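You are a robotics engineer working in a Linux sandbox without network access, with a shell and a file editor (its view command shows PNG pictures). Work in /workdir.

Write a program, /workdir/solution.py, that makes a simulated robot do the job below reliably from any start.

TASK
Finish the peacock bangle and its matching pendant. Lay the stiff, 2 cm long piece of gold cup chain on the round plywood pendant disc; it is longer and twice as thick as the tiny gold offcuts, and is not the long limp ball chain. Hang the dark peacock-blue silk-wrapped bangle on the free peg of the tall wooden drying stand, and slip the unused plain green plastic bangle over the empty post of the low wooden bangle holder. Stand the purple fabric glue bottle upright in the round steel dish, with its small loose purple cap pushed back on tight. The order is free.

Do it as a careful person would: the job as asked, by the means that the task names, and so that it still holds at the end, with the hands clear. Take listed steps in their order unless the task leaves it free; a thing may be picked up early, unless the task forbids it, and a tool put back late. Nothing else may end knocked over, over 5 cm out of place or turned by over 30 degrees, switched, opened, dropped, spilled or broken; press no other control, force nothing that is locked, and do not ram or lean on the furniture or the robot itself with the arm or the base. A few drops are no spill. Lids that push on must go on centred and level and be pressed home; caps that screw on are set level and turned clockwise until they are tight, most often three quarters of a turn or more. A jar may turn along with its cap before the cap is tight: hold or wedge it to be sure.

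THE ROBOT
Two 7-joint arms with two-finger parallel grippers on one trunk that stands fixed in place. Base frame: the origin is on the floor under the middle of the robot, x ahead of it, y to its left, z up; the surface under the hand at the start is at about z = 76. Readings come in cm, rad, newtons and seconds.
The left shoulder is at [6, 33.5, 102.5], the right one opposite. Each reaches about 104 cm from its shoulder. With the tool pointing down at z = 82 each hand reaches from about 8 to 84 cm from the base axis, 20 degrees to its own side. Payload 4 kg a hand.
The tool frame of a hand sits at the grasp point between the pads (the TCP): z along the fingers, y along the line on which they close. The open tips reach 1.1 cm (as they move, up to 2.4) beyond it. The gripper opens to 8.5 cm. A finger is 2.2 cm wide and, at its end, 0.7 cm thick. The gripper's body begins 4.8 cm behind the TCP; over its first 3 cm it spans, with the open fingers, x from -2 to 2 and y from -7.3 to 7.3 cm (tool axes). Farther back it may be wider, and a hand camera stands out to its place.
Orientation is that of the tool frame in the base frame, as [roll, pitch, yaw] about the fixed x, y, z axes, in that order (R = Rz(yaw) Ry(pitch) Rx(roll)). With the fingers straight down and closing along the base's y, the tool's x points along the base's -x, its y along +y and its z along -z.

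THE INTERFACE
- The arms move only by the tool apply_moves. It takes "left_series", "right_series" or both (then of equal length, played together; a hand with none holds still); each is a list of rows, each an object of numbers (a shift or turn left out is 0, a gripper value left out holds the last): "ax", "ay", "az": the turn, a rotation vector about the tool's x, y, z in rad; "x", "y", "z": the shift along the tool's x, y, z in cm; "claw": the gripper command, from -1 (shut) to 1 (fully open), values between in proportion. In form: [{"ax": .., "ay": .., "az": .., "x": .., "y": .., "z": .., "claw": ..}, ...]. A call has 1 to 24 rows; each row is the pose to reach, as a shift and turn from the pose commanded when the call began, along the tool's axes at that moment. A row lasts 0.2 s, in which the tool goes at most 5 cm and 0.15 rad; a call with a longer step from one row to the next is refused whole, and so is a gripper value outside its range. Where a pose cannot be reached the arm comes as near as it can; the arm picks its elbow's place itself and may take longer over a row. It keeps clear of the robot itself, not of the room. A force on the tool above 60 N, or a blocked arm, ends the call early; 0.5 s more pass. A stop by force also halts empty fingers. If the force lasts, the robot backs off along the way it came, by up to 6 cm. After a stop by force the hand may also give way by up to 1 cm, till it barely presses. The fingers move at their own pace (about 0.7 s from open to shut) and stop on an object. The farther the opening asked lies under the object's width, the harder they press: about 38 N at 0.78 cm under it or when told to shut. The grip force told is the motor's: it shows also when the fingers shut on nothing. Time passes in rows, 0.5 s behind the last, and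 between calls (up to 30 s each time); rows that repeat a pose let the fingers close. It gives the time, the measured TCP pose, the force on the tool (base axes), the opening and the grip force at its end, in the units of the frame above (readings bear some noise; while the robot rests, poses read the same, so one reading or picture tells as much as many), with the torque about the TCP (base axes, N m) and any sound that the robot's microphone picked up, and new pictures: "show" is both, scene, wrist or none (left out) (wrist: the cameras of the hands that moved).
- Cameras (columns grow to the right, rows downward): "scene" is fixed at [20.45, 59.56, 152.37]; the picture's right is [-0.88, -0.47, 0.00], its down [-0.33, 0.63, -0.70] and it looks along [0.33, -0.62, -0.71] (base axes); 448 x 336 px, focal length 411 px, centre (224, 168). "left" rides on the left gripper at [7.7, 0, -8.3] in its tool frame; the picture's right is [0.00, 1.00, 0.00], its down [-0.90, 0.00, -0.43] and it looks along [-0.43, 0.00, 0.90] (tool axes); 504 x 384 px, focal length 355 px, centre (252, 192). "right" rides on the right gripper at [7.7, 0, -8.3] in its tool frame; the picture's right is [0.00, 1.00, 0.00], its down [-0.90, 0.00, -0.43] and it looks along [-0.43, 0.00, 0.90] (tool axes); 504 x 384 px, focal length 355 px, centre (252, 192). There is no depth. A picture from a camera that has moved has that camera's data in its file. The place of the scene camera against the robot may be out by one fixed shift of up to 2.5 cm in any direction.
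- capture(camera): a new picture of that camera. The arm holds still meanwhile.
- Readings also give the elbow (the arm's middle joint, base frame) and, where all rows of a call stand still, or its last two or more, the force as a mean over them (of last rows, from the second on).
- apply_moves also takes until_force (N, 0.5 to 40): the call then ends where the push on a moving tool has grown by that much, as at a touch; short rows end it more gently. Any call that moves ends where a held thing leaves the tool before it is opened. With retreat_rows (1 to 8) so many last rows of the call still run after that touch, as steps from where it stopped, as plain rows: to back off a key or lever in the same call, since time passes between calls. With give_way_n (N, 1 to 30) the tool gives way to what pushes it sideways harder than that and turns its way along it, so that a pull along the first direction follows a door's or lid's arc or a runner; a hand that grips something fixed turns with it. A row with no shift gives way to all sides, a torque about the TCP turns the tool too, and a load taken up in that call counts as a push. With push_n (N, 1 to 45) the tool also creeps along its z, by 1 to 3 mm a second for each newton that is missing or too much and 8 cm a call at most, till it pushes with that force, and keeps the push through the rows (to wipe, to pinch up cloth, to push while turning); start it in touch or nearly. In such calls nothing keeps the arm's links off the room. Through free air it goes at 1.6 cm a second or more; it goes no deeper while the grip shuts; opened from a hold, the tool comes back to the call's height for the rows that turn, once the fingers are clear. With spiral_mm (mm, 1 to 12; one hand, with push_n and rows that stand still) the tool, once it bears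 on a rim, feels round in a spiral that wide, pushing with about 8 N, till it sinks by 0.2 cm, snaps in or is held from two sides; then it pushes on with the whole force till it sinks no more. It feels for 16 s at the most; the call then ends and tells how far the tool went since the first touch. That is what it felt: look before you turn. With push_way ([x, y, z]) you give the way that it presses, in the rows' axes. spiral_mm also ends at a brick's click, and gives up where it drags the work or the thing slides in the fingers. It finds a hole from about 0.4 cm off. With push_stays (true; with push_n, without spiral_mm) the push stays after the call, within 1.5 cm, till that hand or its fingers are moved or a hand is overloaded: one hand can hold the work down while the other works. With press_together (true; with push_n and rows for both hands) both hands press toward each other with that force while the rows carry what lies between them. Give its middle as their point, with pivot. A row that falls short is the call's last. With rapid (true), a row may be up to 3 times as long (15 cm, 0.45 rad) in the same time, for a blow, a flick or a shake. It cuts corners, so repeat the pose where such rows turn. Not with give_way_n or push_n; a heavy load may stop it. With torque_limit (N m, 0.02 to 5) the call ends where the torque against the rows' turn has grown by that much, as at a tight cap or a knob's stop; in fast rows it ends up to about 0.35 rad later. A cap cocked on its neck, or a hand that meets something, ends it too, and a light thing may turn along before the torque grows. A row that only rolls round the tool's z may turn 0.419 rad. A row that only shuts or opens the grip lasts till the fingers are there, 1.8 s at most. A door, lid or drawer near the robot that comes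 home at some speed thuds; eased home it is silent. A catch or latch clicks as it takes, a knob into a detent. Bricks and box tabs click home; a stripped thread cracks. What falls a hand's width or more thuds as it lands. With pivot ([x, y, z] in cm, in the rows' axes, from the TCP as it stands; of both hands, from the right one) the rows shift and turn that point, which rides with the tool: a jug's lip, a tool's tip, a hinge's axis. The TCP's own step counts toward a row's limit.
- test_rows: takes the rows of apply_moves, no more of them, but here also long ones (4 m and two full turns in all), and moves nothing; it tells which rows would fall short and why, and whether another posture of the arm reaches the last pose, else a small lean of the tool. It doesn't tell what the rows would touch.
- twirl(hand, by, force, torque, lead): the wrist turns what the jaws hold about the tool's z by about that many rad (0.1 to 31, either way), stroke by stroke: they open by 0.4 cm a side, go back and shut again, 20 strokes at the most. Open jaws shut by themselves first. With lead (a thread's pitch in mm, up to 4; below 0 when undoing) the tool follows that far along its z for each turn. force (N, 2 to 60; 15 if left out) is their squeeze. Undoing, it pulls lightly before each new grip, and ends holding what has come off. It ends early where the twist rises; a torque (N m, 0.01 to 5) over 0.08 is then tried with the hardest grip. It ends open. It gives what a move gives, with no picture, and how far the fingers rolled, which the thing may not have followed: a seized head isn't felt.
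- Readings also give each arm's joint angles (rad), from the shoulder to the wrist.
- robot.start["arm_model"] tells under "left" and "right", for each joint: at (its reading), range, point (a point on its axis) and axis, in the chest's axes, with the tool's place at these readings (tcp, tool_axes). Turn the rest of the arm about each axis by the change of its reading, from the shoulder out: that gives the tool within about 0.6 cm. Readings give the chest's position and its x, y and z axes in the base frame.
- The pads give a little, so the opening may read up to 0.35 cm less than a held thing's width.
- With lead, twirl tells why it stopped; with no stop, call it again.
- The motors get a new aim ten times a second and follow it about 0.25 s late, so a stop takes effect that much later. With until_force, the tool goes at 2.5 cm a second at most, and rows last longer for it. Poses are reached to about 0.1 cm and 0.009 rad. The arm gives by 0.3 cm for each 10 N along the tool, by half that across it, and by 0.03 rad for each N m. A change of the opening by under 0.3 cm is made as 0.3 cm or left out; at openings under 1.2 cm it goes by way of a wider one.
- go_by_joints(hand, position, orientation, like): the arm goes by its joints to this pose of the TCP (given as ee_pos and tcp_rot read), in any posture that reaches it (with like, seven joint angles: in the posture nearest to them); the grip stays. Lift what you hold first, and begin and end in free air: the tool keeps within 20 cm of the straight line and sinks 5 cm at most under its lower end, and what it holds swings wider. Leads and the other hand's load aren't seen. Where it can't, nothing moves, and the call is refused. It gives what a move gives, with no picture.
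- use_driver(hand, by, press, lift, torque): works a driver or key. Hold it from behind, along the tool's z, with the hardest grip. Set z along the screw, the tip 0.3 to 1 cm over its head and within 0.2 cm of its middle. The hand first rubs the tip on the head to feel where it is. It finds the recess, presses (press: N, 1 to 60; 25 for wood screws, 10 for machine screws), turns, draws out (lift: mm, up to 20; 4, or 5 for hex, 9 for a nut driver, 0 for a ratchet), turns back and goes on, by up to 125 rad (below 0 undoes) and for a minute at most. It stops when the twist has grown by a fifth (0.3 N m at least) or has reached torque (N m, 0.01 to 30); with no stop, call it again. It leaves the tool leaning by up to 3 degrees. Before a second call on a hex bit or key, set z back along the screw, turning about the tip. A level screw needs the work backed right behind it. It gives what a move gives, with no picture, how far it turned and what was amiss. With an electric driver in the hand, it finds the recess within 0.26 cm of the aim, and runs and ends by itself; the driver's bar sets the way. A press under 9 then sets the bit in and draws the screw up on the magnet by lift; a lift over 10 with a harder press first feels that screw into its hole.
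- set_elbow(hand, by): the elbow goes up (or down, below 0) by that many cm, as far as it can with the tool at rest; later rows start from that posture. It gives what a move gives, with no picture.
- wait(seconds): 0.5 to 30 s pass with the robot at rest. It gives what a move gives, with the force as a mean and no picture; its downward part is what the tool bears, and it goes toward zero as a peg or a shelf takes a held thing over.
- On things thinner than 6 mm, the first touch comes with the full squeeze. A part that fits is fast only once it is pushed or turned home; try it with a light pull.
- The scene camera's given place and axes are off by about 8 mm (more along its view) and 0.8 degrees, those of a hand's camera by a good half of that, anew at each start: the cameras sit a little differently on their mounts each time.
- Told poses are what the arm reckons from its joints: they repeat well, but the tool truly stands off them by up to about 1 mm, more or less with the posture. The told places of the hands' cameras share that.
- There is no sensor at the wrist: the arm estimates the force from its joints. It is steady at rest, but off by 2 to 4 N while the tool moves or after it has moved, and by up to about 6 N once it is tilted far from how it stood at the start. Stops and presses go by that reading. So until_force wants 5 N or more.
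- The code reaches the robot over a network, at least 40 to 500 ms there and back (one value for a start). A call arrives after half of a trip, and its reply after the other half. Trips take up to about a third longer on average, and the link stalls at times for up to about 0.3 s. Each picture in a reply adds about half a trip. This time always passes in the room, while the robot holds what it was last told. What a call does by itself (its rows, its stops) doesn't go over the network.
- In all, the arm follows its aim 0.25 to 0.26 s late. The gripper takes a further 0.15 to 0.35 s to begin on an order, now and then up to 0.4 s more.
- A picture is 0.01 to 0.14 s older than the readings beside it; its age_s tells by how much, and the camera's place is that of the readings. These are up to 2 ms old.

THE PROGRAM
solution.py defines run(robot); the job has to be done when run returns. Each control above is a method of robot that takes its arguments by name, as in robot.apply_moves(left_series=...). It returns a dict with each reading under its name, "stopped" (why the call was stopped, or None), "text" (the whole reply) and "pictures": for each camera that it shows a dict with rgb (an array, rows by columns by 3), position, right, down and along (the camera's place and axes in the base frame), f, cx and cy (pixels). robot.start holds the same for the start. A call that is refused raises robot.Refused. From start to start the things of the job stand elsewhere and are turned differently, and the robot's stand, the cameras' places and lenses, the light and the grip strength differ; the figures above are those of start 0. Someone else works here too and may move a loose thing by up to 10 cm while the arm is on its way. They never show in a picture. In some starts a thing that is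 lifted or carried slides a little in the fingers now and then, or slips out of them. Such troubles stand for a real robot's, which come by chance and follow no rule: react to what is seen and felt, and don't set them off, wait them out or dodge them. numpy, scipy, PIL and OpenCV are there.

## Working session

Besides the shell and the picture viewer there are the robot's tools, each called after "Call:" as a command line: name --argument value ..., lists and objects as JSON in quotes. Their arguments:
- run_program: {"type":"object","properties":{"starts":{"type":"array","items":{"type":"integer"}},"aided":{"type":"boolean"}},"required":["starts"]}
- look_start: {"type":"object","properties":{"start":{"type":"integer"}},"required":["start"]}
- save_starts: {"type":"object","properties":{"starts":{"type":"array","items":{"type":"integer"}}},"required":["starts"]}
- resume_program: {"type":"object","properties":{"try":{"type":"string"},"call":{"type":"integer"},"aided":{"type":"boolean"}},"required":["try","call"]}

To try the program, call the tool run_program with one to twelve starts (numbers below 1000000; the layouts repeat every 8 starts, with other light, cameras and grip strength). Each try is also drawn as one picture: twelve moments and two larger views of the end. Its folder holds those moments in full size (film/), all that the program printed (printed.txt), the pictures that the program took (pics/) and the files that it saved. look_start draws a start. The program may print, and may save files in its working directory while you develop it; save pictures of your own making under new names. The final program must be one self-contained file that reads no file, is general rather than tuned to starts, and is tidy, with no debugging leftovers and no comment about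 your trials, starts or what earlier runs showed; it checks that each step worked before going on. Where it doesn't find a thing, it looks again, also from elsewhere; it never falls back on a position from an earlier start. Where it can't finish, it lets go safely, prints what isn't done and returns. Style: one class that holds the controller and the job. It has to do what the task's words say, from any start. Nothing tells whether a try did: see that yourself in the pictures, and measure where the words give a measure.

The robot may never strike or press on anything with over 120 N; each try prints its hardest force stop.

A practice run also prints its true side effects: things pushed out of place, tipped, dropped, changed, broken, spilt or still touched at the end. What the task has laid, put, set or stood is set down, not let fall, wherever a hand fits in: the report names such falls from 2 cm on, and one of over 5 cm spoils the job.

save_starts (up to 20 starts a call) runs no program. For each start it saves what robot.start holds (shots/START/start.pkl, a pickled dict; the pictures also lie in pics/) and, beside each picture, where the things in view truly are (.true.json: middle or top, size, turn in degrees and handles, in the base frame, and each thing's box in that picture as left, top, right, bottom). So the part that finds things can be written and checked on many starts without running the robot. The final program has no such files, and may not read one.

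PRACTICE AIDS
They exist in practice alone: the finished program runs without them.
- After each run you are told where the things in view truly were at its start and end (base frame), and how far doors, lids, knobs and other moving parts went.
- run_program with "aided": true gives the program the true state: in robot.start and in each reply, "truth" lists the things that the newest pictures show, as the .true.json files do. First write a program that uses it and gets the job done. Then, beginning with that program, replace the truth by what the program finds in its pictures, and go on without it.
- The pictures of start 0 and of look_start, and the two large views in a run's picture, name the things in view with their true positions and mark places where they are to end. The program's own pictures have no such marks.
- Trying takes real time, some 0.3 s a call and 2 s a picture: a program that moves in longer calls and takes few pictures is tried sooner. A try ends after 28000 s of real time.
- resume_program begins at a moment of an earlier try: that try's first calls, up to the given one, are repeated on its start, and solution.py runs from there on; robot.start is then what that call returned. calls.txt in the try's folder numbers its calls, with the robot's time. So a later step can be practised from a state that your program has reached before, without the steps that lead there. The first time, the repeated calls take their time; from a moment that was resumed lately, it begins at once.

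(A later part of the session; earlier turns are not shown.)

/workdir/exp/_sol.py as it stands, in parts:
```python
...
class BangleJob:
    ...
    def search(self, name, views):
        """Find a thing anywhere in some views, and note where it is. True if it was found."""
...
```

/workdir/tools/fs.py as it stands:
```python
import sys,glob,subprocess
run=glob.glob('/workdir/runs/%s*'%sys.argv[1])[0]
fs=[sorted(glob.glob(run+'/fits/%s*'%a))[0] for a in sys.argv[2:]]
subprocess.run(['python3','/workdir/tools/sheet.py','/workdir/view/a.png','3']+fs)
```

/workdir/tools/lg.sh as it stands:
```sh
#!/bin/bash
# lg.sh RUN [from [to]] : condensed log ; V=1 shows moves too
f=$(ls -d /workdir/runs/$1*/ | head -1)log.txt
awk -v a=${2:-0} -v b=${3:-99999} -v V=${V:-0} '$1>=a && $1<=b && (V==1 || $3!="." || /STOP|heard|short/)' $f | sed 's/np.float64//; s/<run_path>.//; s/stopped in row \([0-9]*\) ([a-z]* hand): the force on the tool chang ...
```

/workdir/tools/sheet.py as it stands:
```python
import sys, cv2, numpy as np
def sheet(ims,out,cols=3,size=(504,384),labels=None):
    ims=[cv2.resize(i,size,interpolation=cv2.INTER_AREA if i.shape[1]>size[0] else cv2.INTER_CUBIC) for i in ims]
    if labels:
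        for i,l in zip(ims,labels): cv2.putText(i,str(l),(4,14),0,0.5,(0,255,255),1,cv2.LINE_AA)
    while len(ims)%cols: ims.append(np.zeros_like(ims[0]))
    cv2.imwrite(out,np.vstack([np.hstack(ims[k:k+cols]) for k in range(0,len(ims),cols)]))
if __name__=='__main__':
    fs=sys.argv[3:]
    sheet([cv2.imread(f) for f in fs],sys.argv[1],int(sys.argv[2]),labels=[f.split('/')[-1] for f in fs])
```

View /workdir/view/a.png

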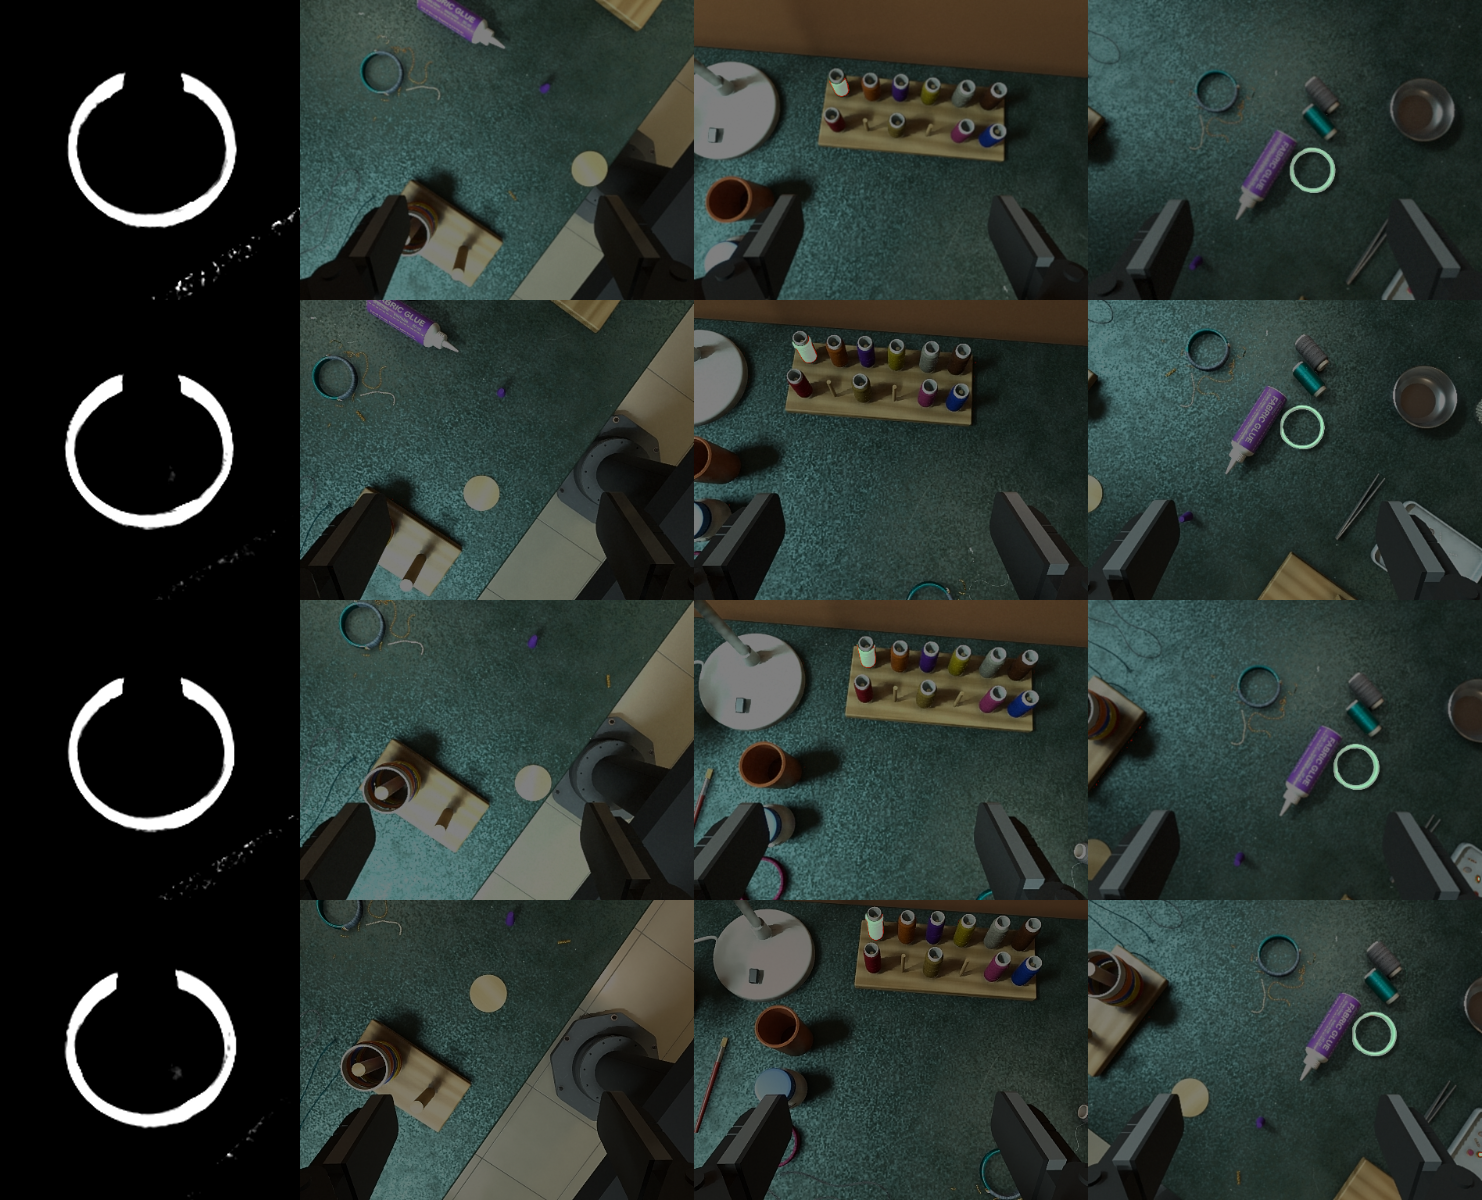

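```bash
cd /workdir; python3 tools/fs.py 036_start41 251_chain 254_chain 271_chain 322_chain 331_disc 335_disc; grep -h "FIT chain" runs/030*/log.txt runs/036_start4[023-7]/log.txt | grep -o "m[0-9.-]* v[0-9.]*" | sort | awk '{printf "%s/%s ", substr($1,2),substr($2,2)}'
```

```text
0.00/0.00 0.00/0.00 0.00/0.00 0.00/0.00 0.00/0.00 0.50/0.33 0.56/1.00 0.56/1.00 0.57/0.38 0.58/0.56 0.60/0.48 0.60/0.49 0.62/0.42 0.62/1.00 0.63/0.82 0.65/1.00 0.65/1.00 0.68/1.00 0.69/1.00 0.70/1.00 0.70/1.00 0.70/1.00 0.70/1.00 0.71/1.00 0.72/1.00 0.74/1.00 0.75/1.00 0.76/0.90 0.76/1.00 0.76/1.00 0.76/1.00 0.77/1.00 0.78/0.76 0.78/1.00 0.79/0.99 0.79/0.99 0.79/1.00 0.79/1.00 0.80/1.00 0.81/1.00 0.81/1.00 0.82/1.00 0.82/1.00 0.82/1.00 0.83/1.00 0.83/1.00 0.83/1.00 0.83/1.00 0.83/1.00 0.84/0.93 0.84/1.00 0.84/1.00 0.85/1.00 0.85/1.00 0.86/1.00 0.86/1.00 0.86/1.00 0.87/1.00 0.87/1.00 0.87/1.00 0.87/1.00 0.87/1.00 0.87/1.00 0.87/1.00 0.87/1.00 0.88/1.00 0.88/1.00 0.88/1.00 0.88/1.00 0.88/1.00 0.88/1.00 0.88/1.00 0.89/1.00 0.89/1.00 0.89/1.00 0.89/1.00 0.90/1.00 0.90/1.00 0.90/1.00 0.90/1.00 0.90/1.00 0.90/1.00 0.90/1.00 0.90/1.00 0.90/1.00 0.91/1.00 0.91/1.00 0.91/1.00 0.92/1.00 0.94/1.00 0.94/1.00 
```

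View /workdir/view/a.png

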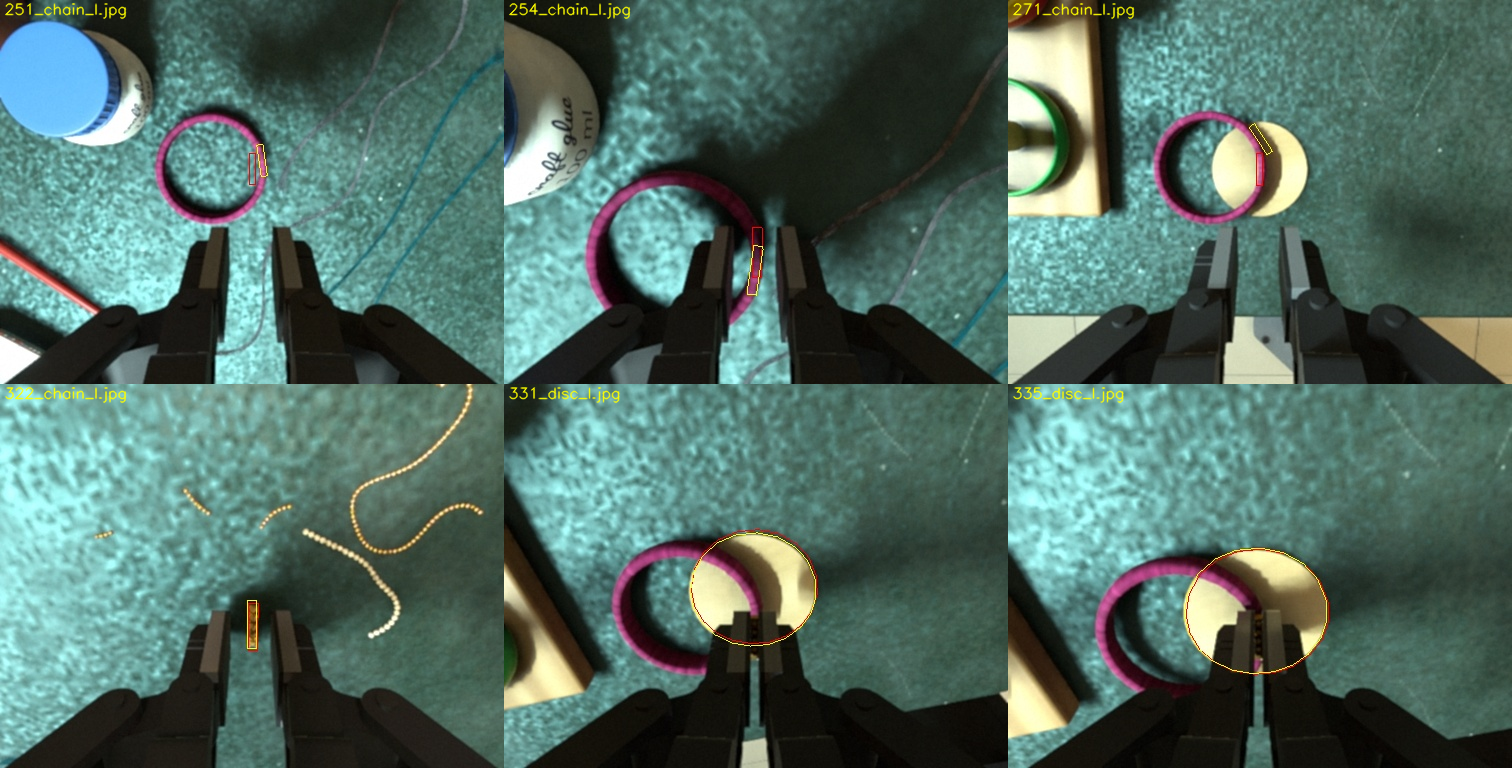

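```bash
cd /workdir; cat > tools/slips.py <<'E'
import re,glob,sys,numpy as np
for f in sorted(sum((glob.glob('runs/%s*/log.txt'%p) for p in sys.argv[1:]),[])):
    name=None; out=[]; carries=0
    for l in open(f):
        m=re.search(r'== pick (\w+)',l)
        if m: name=m.group(1); p0=None; held=False
        if '== lift' in l: held=True; t0=float(l.split()[1]); p0=last; dist=0; hand=lasth; carries+=1
        if '== release' in l: held=False
        m=re.search(r'^\s*(\d+)\s+(\d+)\s+\S+ ([lr]) \d+ .*?\[([^\]]*)\] hd\S+ t(\d+).*? w([\d.]+)',l)
        if m:
            p=np.array(m.group(4).split(),float); last=p; lasth=m.group(3)
            if name and held and lasth==hand:
                dist+=np.linalg.norm(p-p0); p0=p
                if 'left the tool' in l or float(m.group(6))<0.1:
                    out.append('%s@%s z%.0f d%.0f t%.0f w%s'%(name[:3],m.group(1),p[2]-76,dist,float(m.group(2))-t0,m.group(6))); held=False
    if out: print(f[5:16],'carries',carries,'|',' | '.join(out))
E
python3 tools/slips.py 019 020 021 030 036; V=1 W=120 tools/lg.sh 036_start42 77 84 | sed 's/ q \[.*//';  W=120 tools/lg.sh 036_start42 85 456 | grep "SETBACK\|== pick\|PLAN\|FIT chain\|FIT green" | cut -c1-110
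```

```text
019_start12 carries 5 | pea@213 z7 d4 t3 w5.68
019_start21 carries 6 | pea@208 z6 d4 t2 w5.83
019_start22 carries 6 | cha@227 z6 d4 t1 w0.00
021_start26 carries 5 | cha@228 z8 d21 t8 w0.00
021_start27 carries 6 | cap@118 z23 d30 t5 w0.00 | pea@267 z25 d28 t5 w4.74 | cha@414 z4 d21 t9 w0.00
021_start28 carries 6 | pea@348 z26 d32 t6 w4.76 | pea@857 z37 d35 t6 w4.76
021_start30 carries 6 | cha@227 z10 d15 t4 w0.00
030_start36 carries 7 | gre@178 z12 d61 t31 w0.00 | pea@375 z7 d18 t18 w4.68
030_start38 carries 6 | pea@193 z6 d3 t1 w4.74
036_start40 carries 5 | pea@203 z17 d87 t33 w4.73
036_start41 carries 12 | cha@233 z5 d8 t5 w0.00 | cha@393 z5 d9 t5 w0.00 | cha@447 z5 d67 t42 w0.00 | cha@540 z6 d10 t5 w0.00 | cha@567 z5 d13 t5 w0.00
036_start42 carries 8 | bot@82 z8 d16 t13 w1.12 | gre@219 z6 d46 t27 w1.68 | cha@404 z6 d9 t6 w0.00
036_start45 carries 6 | bot@80 z6 d3 t2 w0.00
 77 129 FIT bottle [73.37 0.38 77.91] ax [-1. -0.08 0.] d [0.11 0.02 0.] 0deg m0.90 v0.96 c0.32
 78 131 . r 3 [72.96 0.29 79.11] hd5 t33f w6.00 g0.1 F [2 -1 0]
 79 133 . r 1 [73.04 0.38 79.14] hd5 t33f w3.88 g26.1 F [0 0 -1]
 79 133 == lift 
 80 134 . r 5 [72.98 0.34 82.09] hd5 t33f w3.88 g26.6 F [2 -1 -2]
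 80 134 == put bottle
 82 146 . r 21 [77.54 -11.7 84.35] hd10 t42f w1.12 g2.3 F [1 -1 -1]
 82 146 SETBACK glue bottle the right hand was stopped: stopped in row 13 (right hand): the held thing left the tool; th
 83 148 == look_round 
 84 150 . r 1 [77.53 -11.71 84.35] hd10 t42f w8.53 g0.0 F [0 -2 -1]
 96 173 FIT green [78.8 -3.43 76.61] ax [0. 0. 1.] d [0.24 1.91 0.] 0deg m0.79 v1.00 c0.15
 96 173 FIT chain [47.72 -2.71 76.19] ax [0.14 -0.99 0.] d [-0.03 0.04 0.] 0deg m0.78 v1.00 c0.00
 96 173 PLAN bottle ('right', (1.0))
 96 173 == pick bottle
129 235 PLAN cap ('right', (0.3))
129 235 == pick cap
180 324 PLAN green ('right', (0.9))
180 324 == pick green
188 344 FIT green [78.37 -5.1 76.61] ax [0. 0. 1.] d [-0.18 0.24 0.] 0deg m0.00 v1.00 c0.00
188 344 SETBACK green bangle it is not where it was
200 363 FIT chain [47.76 -2.75 76.19] ax [0.15 -0.99 0.] d [0. 0. 0.] 0deg m0.00 v0.00 c0.00
200 363 FIT green [91.1 -14.4 78.41] ax [-0.42 -0.34 0.84] d [0. 0. 0.] 0deg m0.96 v0.75 c0.08
200 363 PLAN green ('right', (12.3))
200 363 == pick green
206 376 FIT green [91.08 -14.39 78.41] ax [-0.39 -0.38 0.84] d [-0.01 0.01 0.] 3deg m0.92 v0.69 c0.11
209 381 FIT green [91.16 -14.46 78.41] ax [-0.37 -0.39 0.84] d [0.08 -0.07 0.] 1deg m0.88 v0.76 c0.08
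216 396 FIT green slid [91.11 -14.47 81.36] ax [-0.37 -0.39 0.84] d [-0.01 0. 0.04] 0deg m0.88 v0.87 c0.01
216 396 FIT green turned [91.08 -14.52 81.33] ax [-0.4 -0.42 0.81] d [-0.06 0. 0.] 3deg m0.88 v0.87 c0.01
219 412 SETBACK green bangle it slipped out of the fingers
237 446 FIT chain [47.79 -2.79 76.19] ax [0.1 -0.99 0.] d [0.04 -0.05 0.] 0deg m0.65 v1.00 c0.02
303 537 FIT green [92.3 -18.9 76.61] ax [0. 0. 1.] d [0. 0. 0.] 0deg m0.96 v0.83 c0.10
303 537 FIT chain [47.77 -2.71 76.19] ax [0.15 -0.99 0.] d [0.02 0.04 0.] 0deg m0.77 v1.00 c0.00
303 537 PLAN green ('right', (16.0))
303 537 == pick green
308 548 FIT green [92.33 -18.85 76.61] ax [0. 0. 1.] d [0.02 0.05 0.] 0deg m0.92 v1.00 c0.23
311 553 FIT green [92.25 -18.82 76.61] ax [0. 0. 1.] d [-0.07 0.02 0.] 0deg m0.83 v0.85 c0.24
318 568 FIT green slid [92.29 -18.78 79.59] ax [-0. 0. 1.] d [-0.03 -0.05 0.05] 0deg m0.86 v0.85 c0.10
318 568 FIT green turned [92.36 -18.74 79.64] ax [0.06 0.04 1.] d [0.07 -0.04 0.06] 4deg m0.86 v0.85 c0.10
324 594 FIT green slid [52.24 31.01 88.2] ax [-0. -0. 1.] d [0.15 -0.02 -0.15] 0deg m0.75 v0.81 c0.00
324 594 FIT green turned [52.18 30.89 88.18] ax [-0.05 -0.09 0.99] d [0.04 -0. -0.23] 6deg m0.75 v0.79 c0.00
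328 602 FIT green slid [52.1 30.86 78.18] ax [0. -0. 1.] d [-0.07 0. -0.01] 0deg m0.74 v0.77 c0.00
328 602 FIT green turned [52.08 30.84 78.17] ax [-0.02 -0.04 1.] d [-0.1 -0. -0.02] 2deg m0.73 v0.77 c0.00
332 608 FIT green [52.2 30.94 78.01] ax [-0. 0. 1.] d [0.1 0.08 0.] 0deg m0.75 v0.84 c0.00
332 608 PLAN peacock ('left', (1.5))
332 608 == pick peacock
361 681 PLAN chain ('left', (0.2))
361 681 == pick chain
367 693 FIT chain [47.77 -2.71 76.19] ax [0.15 -0.99 0.] d [-0. -0. 0.] 0deg m0.83 v1.00 c0.00
370 698 FIT chain [48.76 -2.56 76.19] ax [0.15 -0.99 0.] d [0.99 0.15 0.] 0deg m0.00 v0.00 c0.03
370 698 SETBACK cup chain it is not where it was
388 737 FIT chain [53.77 -2.11 76.19] ax [0.23 -0.97 0.] d [0. 0. 0.] 0deg m0.79 v1.00 c0.00
388 737 PLAN chain ('left', (0.2))
388 737 == pick chain
395 755 FIT chain [53.77 -2.1 76.19] ax [0.22 -0.97 0.] d [0.01 0. 0.] 0deg m0.82 v1.00 c0.00
398 760 FIT chain [53.77 -2.06 76.19] ax [0.22 -0.98 0.] d [-0.01 0.05 0.] 0deg m0.76 v1.00 c0.01
404 770 SETBACK cup chain it slipped out of the fingers
416 791 FIT chain [51.82 1.14 76.19] ax [-0.41 0.91 0.] d [0. 0. 0.] 0deg m0.83 v1.00 c0.00
416 791 PLAN chain ('left', (0.2))
416 791 == pick chain
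421 802 FIT chain [51.83 1.18 76.19] ax [-0.41 0.91 0.] d [0.01 0.05 0.] 0deg m0.87 v1.00 c0.00
424 807 FIT chain [51.83 1.18 76.19] ax [-0.41 0.91 0.] d [0. 0. 0.] 0deg m0.84 v1.00 c0.06
440 830 FIT chain [45.41 12.5 76.49] ax [-0.96 0.29 -0.] d [0. -0.05 0.] 0deg m0.90 v1.00 c0.00
```

View /workdir/runs/036_start42/film.png

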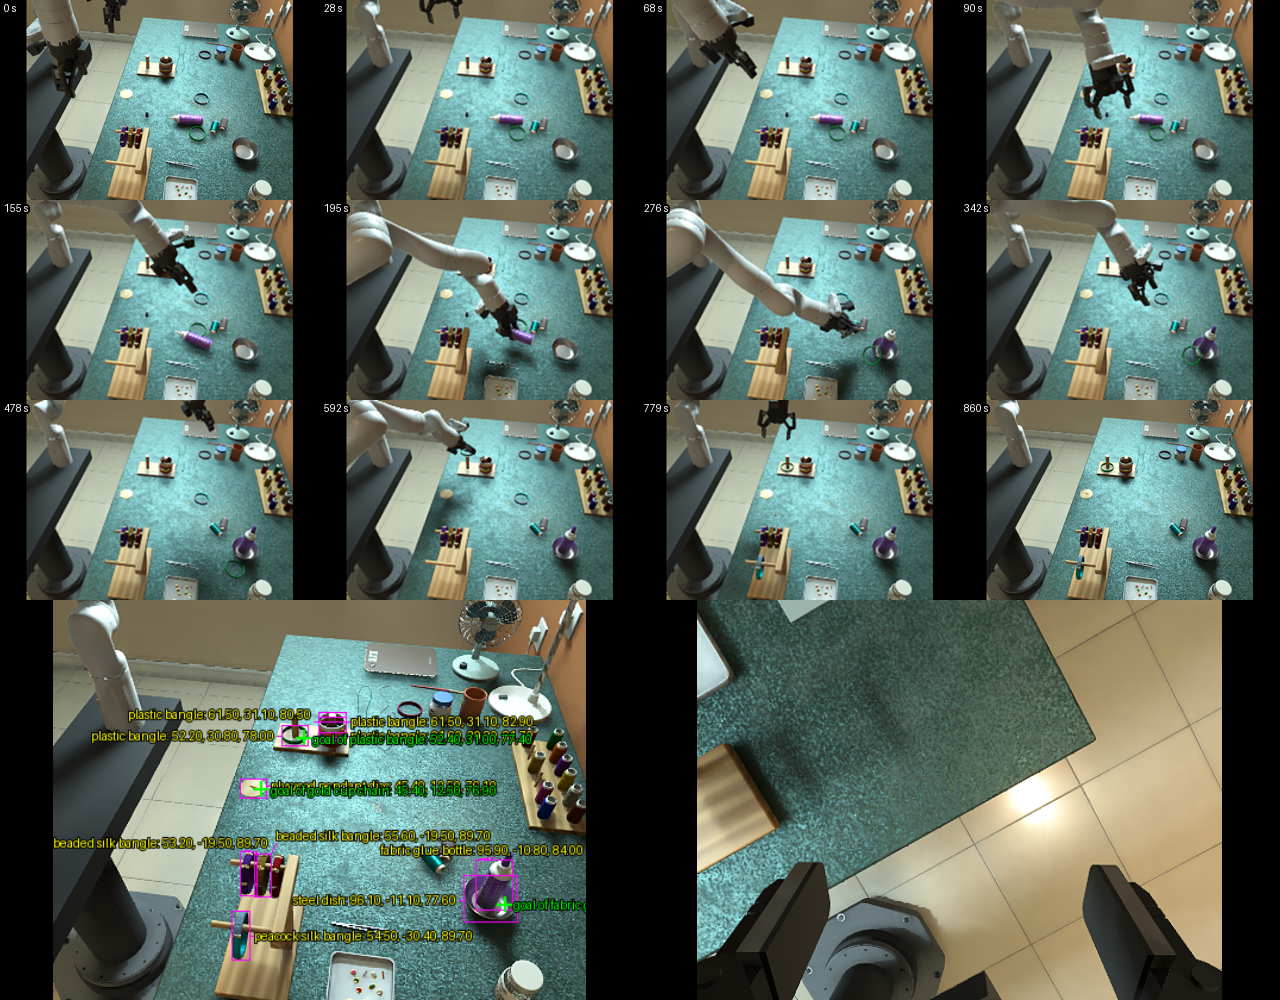

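```bash
cd /workdir; python3 - <<'E'
import re,glob,numpy as np
rows={}
for f in sorted(glob.glob('runs/021*/log.txt')+glob.glob('runs/030*/log.txt')+glob.glob('runs/036*/log.txt')):
    L=open(f).read().split('\n')
    for a,b in zip(L,L[1:]):
        m=re.search(r'^\s*(\d+).*FIT (\w+) slid .* d \[([^\]]*)\] (\d+)deg m([\d.-]+)',a); n=re.search(r'turned .* d \[([^\]]*)\] (\d+)deg m([\d.-]+)',b)
        if m and n:
            d=np.array(m.group(3).split(),float); rows.setdefault(m.group(2),[]).append((f[14:16],m.group(1),d[0],d[2],float(m.group(5)),int(n.group(2)),float(n.group(3))))
for k,r in rows.items():
    a=np.array([x[2:] for x in r]); print(k,len(r),'median |d|',np.median(np.hypot(a[:,0],a[:,1])).round(2),'median turn',np.median(a[:,3]))
    print('   ',' | '.join('%s@%s x%.2f z%.2f m%.2f %ddeg m%.2f'%x for x in r if np.hypot(x[2],x[3])>0.33 or x[6]-x[4]>0.06))
E
V=1 W=150 tools/lg.sh 036_start42 96 108 | sed 's/ q \[.*//'; python3 tools/fs.py 036_start42 $(ls runs/036_start42/fits | grep "^\(09\|10\|11\)._bottle" | sed 's/.jpg//' | head -6)
```

```text
bottle 48 median |d| 0.13 median turn 0.0
    26@91 x0.27 z-0.40 m0.90 0deg m0.90 | 26@96 x-0.39 z0.20 m0.91 1deg m0.90 | 28@96 x-0.29 z0.21 m0.95 0deg m0.95 | 41@91 x0.32 z-0.19 m0.92 0deg m0.92 | 45@123 x-0.08 z0.24 m0.75 7deg m0.93
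cap 39 median |d| 0.08 median turn 4.0
    24@128 x-0.02 z0.01 m0.86 4deg m0.93 | 28@127 x0.15 z0.12 m0.86 5deg m0.92 | 29@125 x0.14 z0.11 m0.82 5deg m0.89 | 29@128 x0.03 z-0.07 m0.83 5deg m0.90 | 30@128 x0.18 z0.13 m0.85 6deg m0.93 | 30@131 x0.05 z-0.03 m0.84 6deg m0.93 | 37@125 x0.18 z-0.05 m0.86 4deg m0.95 | 37@128 x0.03 z-0.01 m0.86 4deg m0.93 | 40@125 x0.09 z0.34 m0.90 4deg m0.95 | 44@128 x0.23 z-0.04 m0.85 4deg m0.91 | 45@158 x-0.02 z0.44 m0.86 3deg m0.90 | 46@191 x0.22 z-0.25 m0.83 6deg m0.93 | 46@194 x0.01 z-0.02 m0.83 6deg m0.91
green 73 median |d| 0.14 median turn 3.0
    24@177 x0.07 z-0.45 m0.57 4deg m0.57 | 25@173 x-0.02 z-0.36 m0.59 5deg m0.59 | 29@177 x-0.40 z-0.11 m0.51 7deg m0.52 | 34@178 x0.00 z-0.37 m0.61 4deg m0.62 | 36@176 x0.35 z-0.07 m0.64 6deg m0.65 | 37@178 x0.03 z-0.41 m0.58 3deg m0.59
peacock 52 median |d| 0.16 median turn 3.0
    24@203 x-0.30 z0.37 m0.79 4deg m0.85 | 27@386 x0.33 z0.17 m0.60 5deg m0.61 | 29@326 x-0.06 z0.39 m0.59 0deg m0.56 | 30@199 x0.56 z0.47 m0.63 2deg m0.62 | 32@205 x-0.18 z0.31 m0.73 3deg m0.76 | 39@283 x0.35 z0.09 m0.68 2deg m0.68 | 42@353 x0.46 z0.63 m0.61 8deg m0.61 | 45@233 x0.26 z1.03 m0.64 8deg m0.60
 96 173 FIT cap [57.04 0.94 77.51] ax [0. 0. 1.] d [0.07 -0.12 0.] 0deg m0.69 v1.00 c0.00
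 96 173 FIT green [78.8 -3.43 76.61] ax [0. 0. 1.] d [0.24 1.91 0.] 0deg m0.79 v1.00 c0.15
 96 173 FIT peacock [80.07 14.39 76.61] ax [0. 0. 1.] d [0.01 0.08 0.] 0deg m0.77 v0.70 c0.02
 96 173 FIT stand [55.83 -24.99 84.76] ax [1. -0. 0.] d [-0.13 0.01 0.] 0deg m0.99 v0.22 c0.00
 96 173 FIT holder [56.89 30.98 80.56] ax [1. 0.01 0.] d [0. 0. 0.] 0deg m0.00 v0.00 c0.00
 96 173 FIT dish [95.83 -11.25 78.06] ax [0. 0. 1.] d [-0.09 -0.02 0.] 0deg m0.90 v0.79 c0.08
 96 173 FIT disc [45.34 12.54 76.16] ax [0. 0. 1.] d [0. 0. 0.] 0deg m0.00 v0.00 c0.00
 96 173 FIT chain [47.72 -2.71 76.19] ax [0.14 -0.99 0.] d [-0.03 0.04 0.] 0deg m0.78 v1.00 c0.00
 96 173 FIT bottle [76.71 -8.63 77.91] ax [-0.95 0.3 0.] d [0. 0. 0.] 0deg m0.96 v0.90 c0.13
 96 173 PLAN bottle ('right', (1.0))
 96 173 == pick bottle
 97 176 . r 1 [73.96 -12.31 107.57] hd15 t20 w6.04 g0.0 F [1 -2 -1]
 99 181 . r 21 [72.18 -8.18 107.49] hd-13 t29f w6.04 g0.0 F [1 -2 -1]
100 183 . r 8 [71.69 -7.06 107.66] hd-18 t33f w6.04 g0.1 F [1 -1 0]
101 185 . r 8 [71.55 -7.05 86.64] hd-18 t33f w6.04 g0.1 F [1 0 -2]
102 185 FIT bottle [76.74 -8.78 77.91] ax [-0.95 0.3 0.] d [0.03 -0.15 0.] 0deg m0.95 v0.90 c0.19
103 187 . r 4 [73.82 -7.88 83.29] hd-18 t33f w6.04 g0.1 F [0 -1 0]
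104 190 . r 12 {'until_force': 10} [76.35 -8.66 79.17] hd-17 t33f w6.04 g0.0 F [0 -1 -1]
105 190 FIT bottle [76.86 -8.79 77.91] ax [-0.96 0.3 0.] d [0.12 -0.02 0.] 0deg m0.90 v0.94 c0.17
106 192 . r 3 [76.46 -8.65 79.18] hd-17 t33f w6.04 g0.1 F [1 -2 -1]
107 193 . r 1 [76.48 -8.63 79.19] hd-16 t33f w3.92 g26.3 F [1 0 1]
107 193 == lift 
108 195 . r 5 [76.5 -8.66 82.13] hd-17 t33f w3.92 g27.4 F [1 -2 -2]
108 195 == put bottle
```

View /workdir/view/a.png

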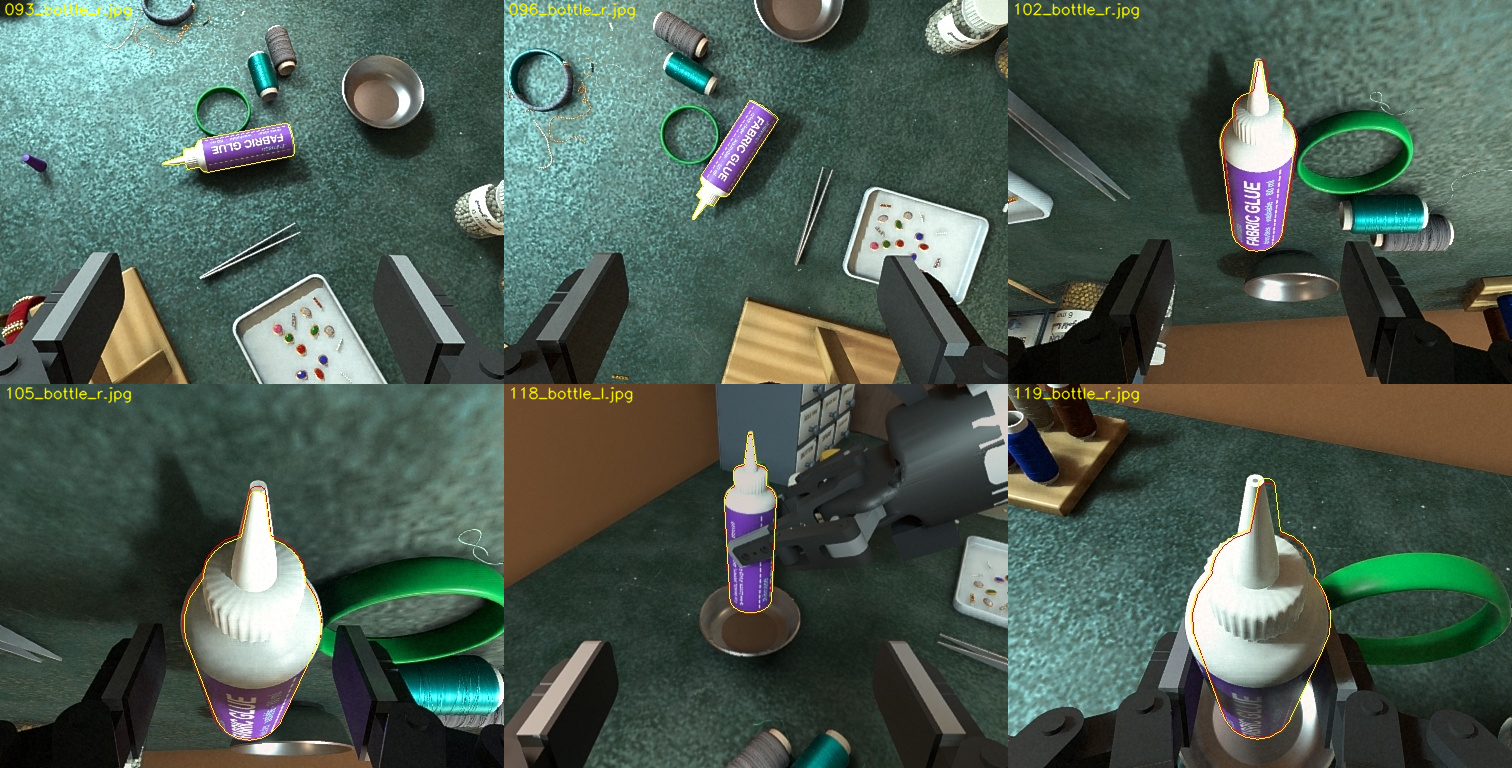

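```bash
cd /workdir; V=1 W=175 tools/lg.sh 036_start46 80 90 | sed 's/ F \[[^]]*\]//' | cut -c1-210; W=175 tools/lg.sh 036_start46 240 421 | grep -v "TEST\|FIT \(stand\|dish\|holder\)" | sed 's/ F \[[^]]*\]//' | cut -c1-140; grep TEST runs/036_start46/log.txt | sed -n '1p;30p' | cut -c1-330
```

```text
 80 151 . r 5 [72.97 -4.75 82.17] hd4 t33 w3.82 g26.5 q [0.7 0.9 0.4 1.4 -0.2 0.4 -0.3] e127 
 80 151 == put bottle
 82 163 . r 21 [86.67 -18.22 88.85] hd38 t49f w3.82 g26.4 q [-0.1 1. -0.1 1.1 -0.9 0.5 -1.] e125 
 83 166 . r 9 [91.12 -23.46 86.9] hd45 t57f w3.82 g26.8 q [-0.2 1.2 -0.1 0.8 -1.1 0.8 -1.5] e118 
 84 167 . r 3 [91.22 -23.33 89.] hd45 t57f w3.82 g26.6 q [-0.2 1.2 -0.1 0.8 -1.1 0.8 -1.5] e119 
 85 168 . l 1 [41.98 55.99 112.12] hd30 t20 w8.50 g0.0 q [1. -0.2 1.5 1.7 0.2 1.1 -0.1] e144 
 87 174 . l 21 [73.71 7.5 112.] hd-54 t54 w8.50 g0.1 q [2.6 -0.9 1.8 1.3 0.5 0.7 0.1] e130 
 88 176 . l 10 [84.97 -10.13 112.19] hd-59 t73 w8.50 g0.1 q [3.1 -1.3 1.6 0.8 0.7 0.6 0.6] e115 left hand out of reach, approached as far as the arm can: row 8 (ro
 88 176 SETBACK glue bottle the left hand fell short
 89 178 == put bottle
242 525 FIT green slid [51.98 25.76 77.98] ax [-0.15 -0.15 0.98] d [-0.19 0. -0.18] 0deg m0.74 v0.75 c0.00
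242 525 FIT green turned [52.1 25.86 77.89] ax [-0.03 -0.03 1.] d [-0.15 0.02 -0.01] 10deg m0.77 v0.74 c0.00
242 525 == release 
246 531 FIT green [52.13 25.96 78.03] ax [0. 0. 1.] d [0.15 0.2 0.] 0deg m0.78 v0.85 c0.00
246 531 PLAN peacock ('left', (2.4))
246 531 == pick peacock
254 552 FIT peacock [80.32 9.2 76.63] ax [0. 0. 1.] d [0.39 -0.01 0.] 0deg m0.90 v0.99 c0.09
257 558 FIT peacock [80.16 9.23 76.63] ax [0. 0. 1.] d [-0.16 0.03 0.] 0deg m0.86 v0.86 c0.04
259 563 == lift 
260 565 == put peacock
284 585 REFUSED go_by_joints it found no way there; nothing moved
284 585 SETBACK peacock bangle it found no way there; nothing moved
285 587 == put peacock
309 607 REFUSED go_by_joints it found no way there; nothing moved
309 607 SETBACK peacock bangle it found no way there; nothing moved
310 609 == put peacock
334 629 REFUSED go_by_joints it found no way there; nothing moved
334 629 SETBACK peacock bangle it found no way there; nothing moved
335 631 == set_aside 
339 644 set_elbow l 0 [59.22 -3.48 81.49] hd-30 t50 w5.15 g10.0 q [3.1 -1.2 2. 2. 2.5 1. -1.9] e117 left hand out of reach, approached as fa
340 648 . l 15 {'until_force': 5} [59.23 -3.52 78.43] hd-30 t50 w5.15 g10.3 q [3.1 -1.3 2. 2. 2.5 1.1 -1.9] e113 STOP r14 touch
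340 648 == release 
342 652 == look_round 
346 663 set_elbow l 0 [42.02 55.98 112.17] hd31 t20 w8.46 g0.1 q [1.1 -0.2 1.5 1.7 0.2 1.1 -0.1] e144 
355 684 set_elbow r 0 [56.55 -17.06 104.34] hd75 t40 w8.31 g0.0 q [-0.3 0.4 -0.4 1.6 -0.6 1. 1.6] e140 
359 689 FIT disc [53.37 7.29 76.18] ax [0. 0. 1.] d [0.04 0.05 0.] 0deg m0.96 v1.00 c0.00
359 689 FIT chain [48.01 -6.13 76.21] ax [0.77 0.64 0.] d [0.01 0.07 0.] 0deg m0.76 v1.00 c0.00
359 689 FIT peacock [60.12 -4.05 76.63] ax [0. 0. 1.] d [0. 0. 0.] 0deg m0.83 v0.98 c0.01
359 689 PLAN peacock ('right', (1.5))
359 689 == pick peacock
365 702 FIT peacock [60.34 -4. 76.63] ax [0. 0. 1.] d [0.22 0.05 0.] 0deg m0.80 v0.72 c0.05
368 708 FIT peacock [60.36 -4.06 76.63] ax [0. 0. 1.] d [0.02 -0.05 0.] 0deg m0.83 v0.65 c0.14
370 713 == lift 
371 715 == put peacock
376 740 FIT peacock slid [46.89 -35.54 91.34] ax [-0.94 0.01 0.34] d [-0.05 -0.02 0.13] 0deg m0.74 v0.78 c0.00
376 740 FIT peacock turned [46.87 -35.54 91.24] ax [-0.94 0.01 0.35] d [-0.11 -0.02 0.2] 1deg m0.75 v0.78 c0.00
377 742 == bring_in peacock
379 749 . r 10 {'until_force': 5} [52.94 -35.43 91.6] hd-1 t27 w5.11 g9.6 q [-0.1 0.3 -0. 2.1 -0.1 0.2 0.1] e143 STOP r10 touch
380 749 FIT peacock slid [54.56 -35.42 89.83] ax [-0.94 0.01 0.34] d [-0.14 -0.02 0.21] 0deg m0.80 v0.60 c0.03
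380 749 FIT peacock turned [54.57 -35.44 90.] ax [-0.94 0.01 0.33] d [-0.05 -0. 0.07] 0deg m0.80 v0.59 c0.03
380 749 == release 
384 756 FIT peacock [55.42 -35.51 89.83] ax [-0.99 -0.12 0.] d [0.86 -0.09 0.] 7deg m0.74 v0.75 c0.01
384 756 PLAN chain ('right', (0.2))
384 756 == pick chain
389 766 FIT chain [48. -6.07 76.21] ax [0.73 0.68 0.] d [0. 0.13 0.] 0deg m0.87 v1.00 c0.00
392 771 FIT chain [48.08 -6.05 76.21] ax [0.74 0.67 0.] d [0.09 0.02 0.] 0deg m0.87 v1.00 c0.01
394 775 . r 8 {'until_force': 5} [48.04 -6.11 78.4] hd-176 t0 w1.64 g0.1 q [0.4 0.8 -0.2 1.6 0.2 0.7 -0.] e133 STOP r5 touch
395 777 == lift 
396 779 == put chain
400 785 FIT disc [53.48 7.43 76.18] ax [0. 0. 1.] d [0.15 0.19 0.] 0deg m1.00 v0.79 c0.00
401 788 == bring_in chain
403 792 . r 13 {'until_force': 5} [53.49 7.45 78.68] hd-141 t0 w0.35 g22.6 q [0.6 1. -0.2 1.1 0.2 1.1 -0.] e125 STOP r9 touch
404 792 FIT disc [53.51 7.47 76.18] ax [0. 0. 1.] d [0.03 0.04 0.] 0deg m0.99 v0.51 c0.00
404 792 == release 
408 799 FIT chain [53.4 7.64 76.51] ax [-0.69 -0.72 0.] d [-0.13 0.15 0.] 0deg m0.88 v1.00 c0.00
408 799 == inspect peacock
408 799 == look_round 
413 810 FIT peacock [55.38 -35.57 89.83] ax [-0.99 -0.16 0.] d [-0.04 -0.06 0.] 2deg m0.71 v0.79 c0.03
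413 810 == inspect bottle
413 810 == look_round 
418 818 FIT bottle [92.25 -22.34 84.03] ax [0. 0. 1.] d [-0.23 0.35 0.] 0deg m0.68 v0.44 c0.08
421 826 END cpu 120
261   565 TEST left left hand would fall short: row 10, 11, 12, 13, 14, 15, 16, 17, 18, 19, 20, 21, 22, 23, 24 (row 10: joint 1 at its end (1 is at the shoulder); short by 0.7 cm and 0.035 rad; another posture of the arm reaches the last pose)
293   587 TEST left left hand would fall short: row 11, 12, 13, 14, 15, 16, 17, 18, 19, 20, 21, 22, 23, 24 (row 11: joint 1 at its end (1 is at the shoulder); short by 2.5 cm and 0.087 rad; another posture of the arm reaches the last pose)
```

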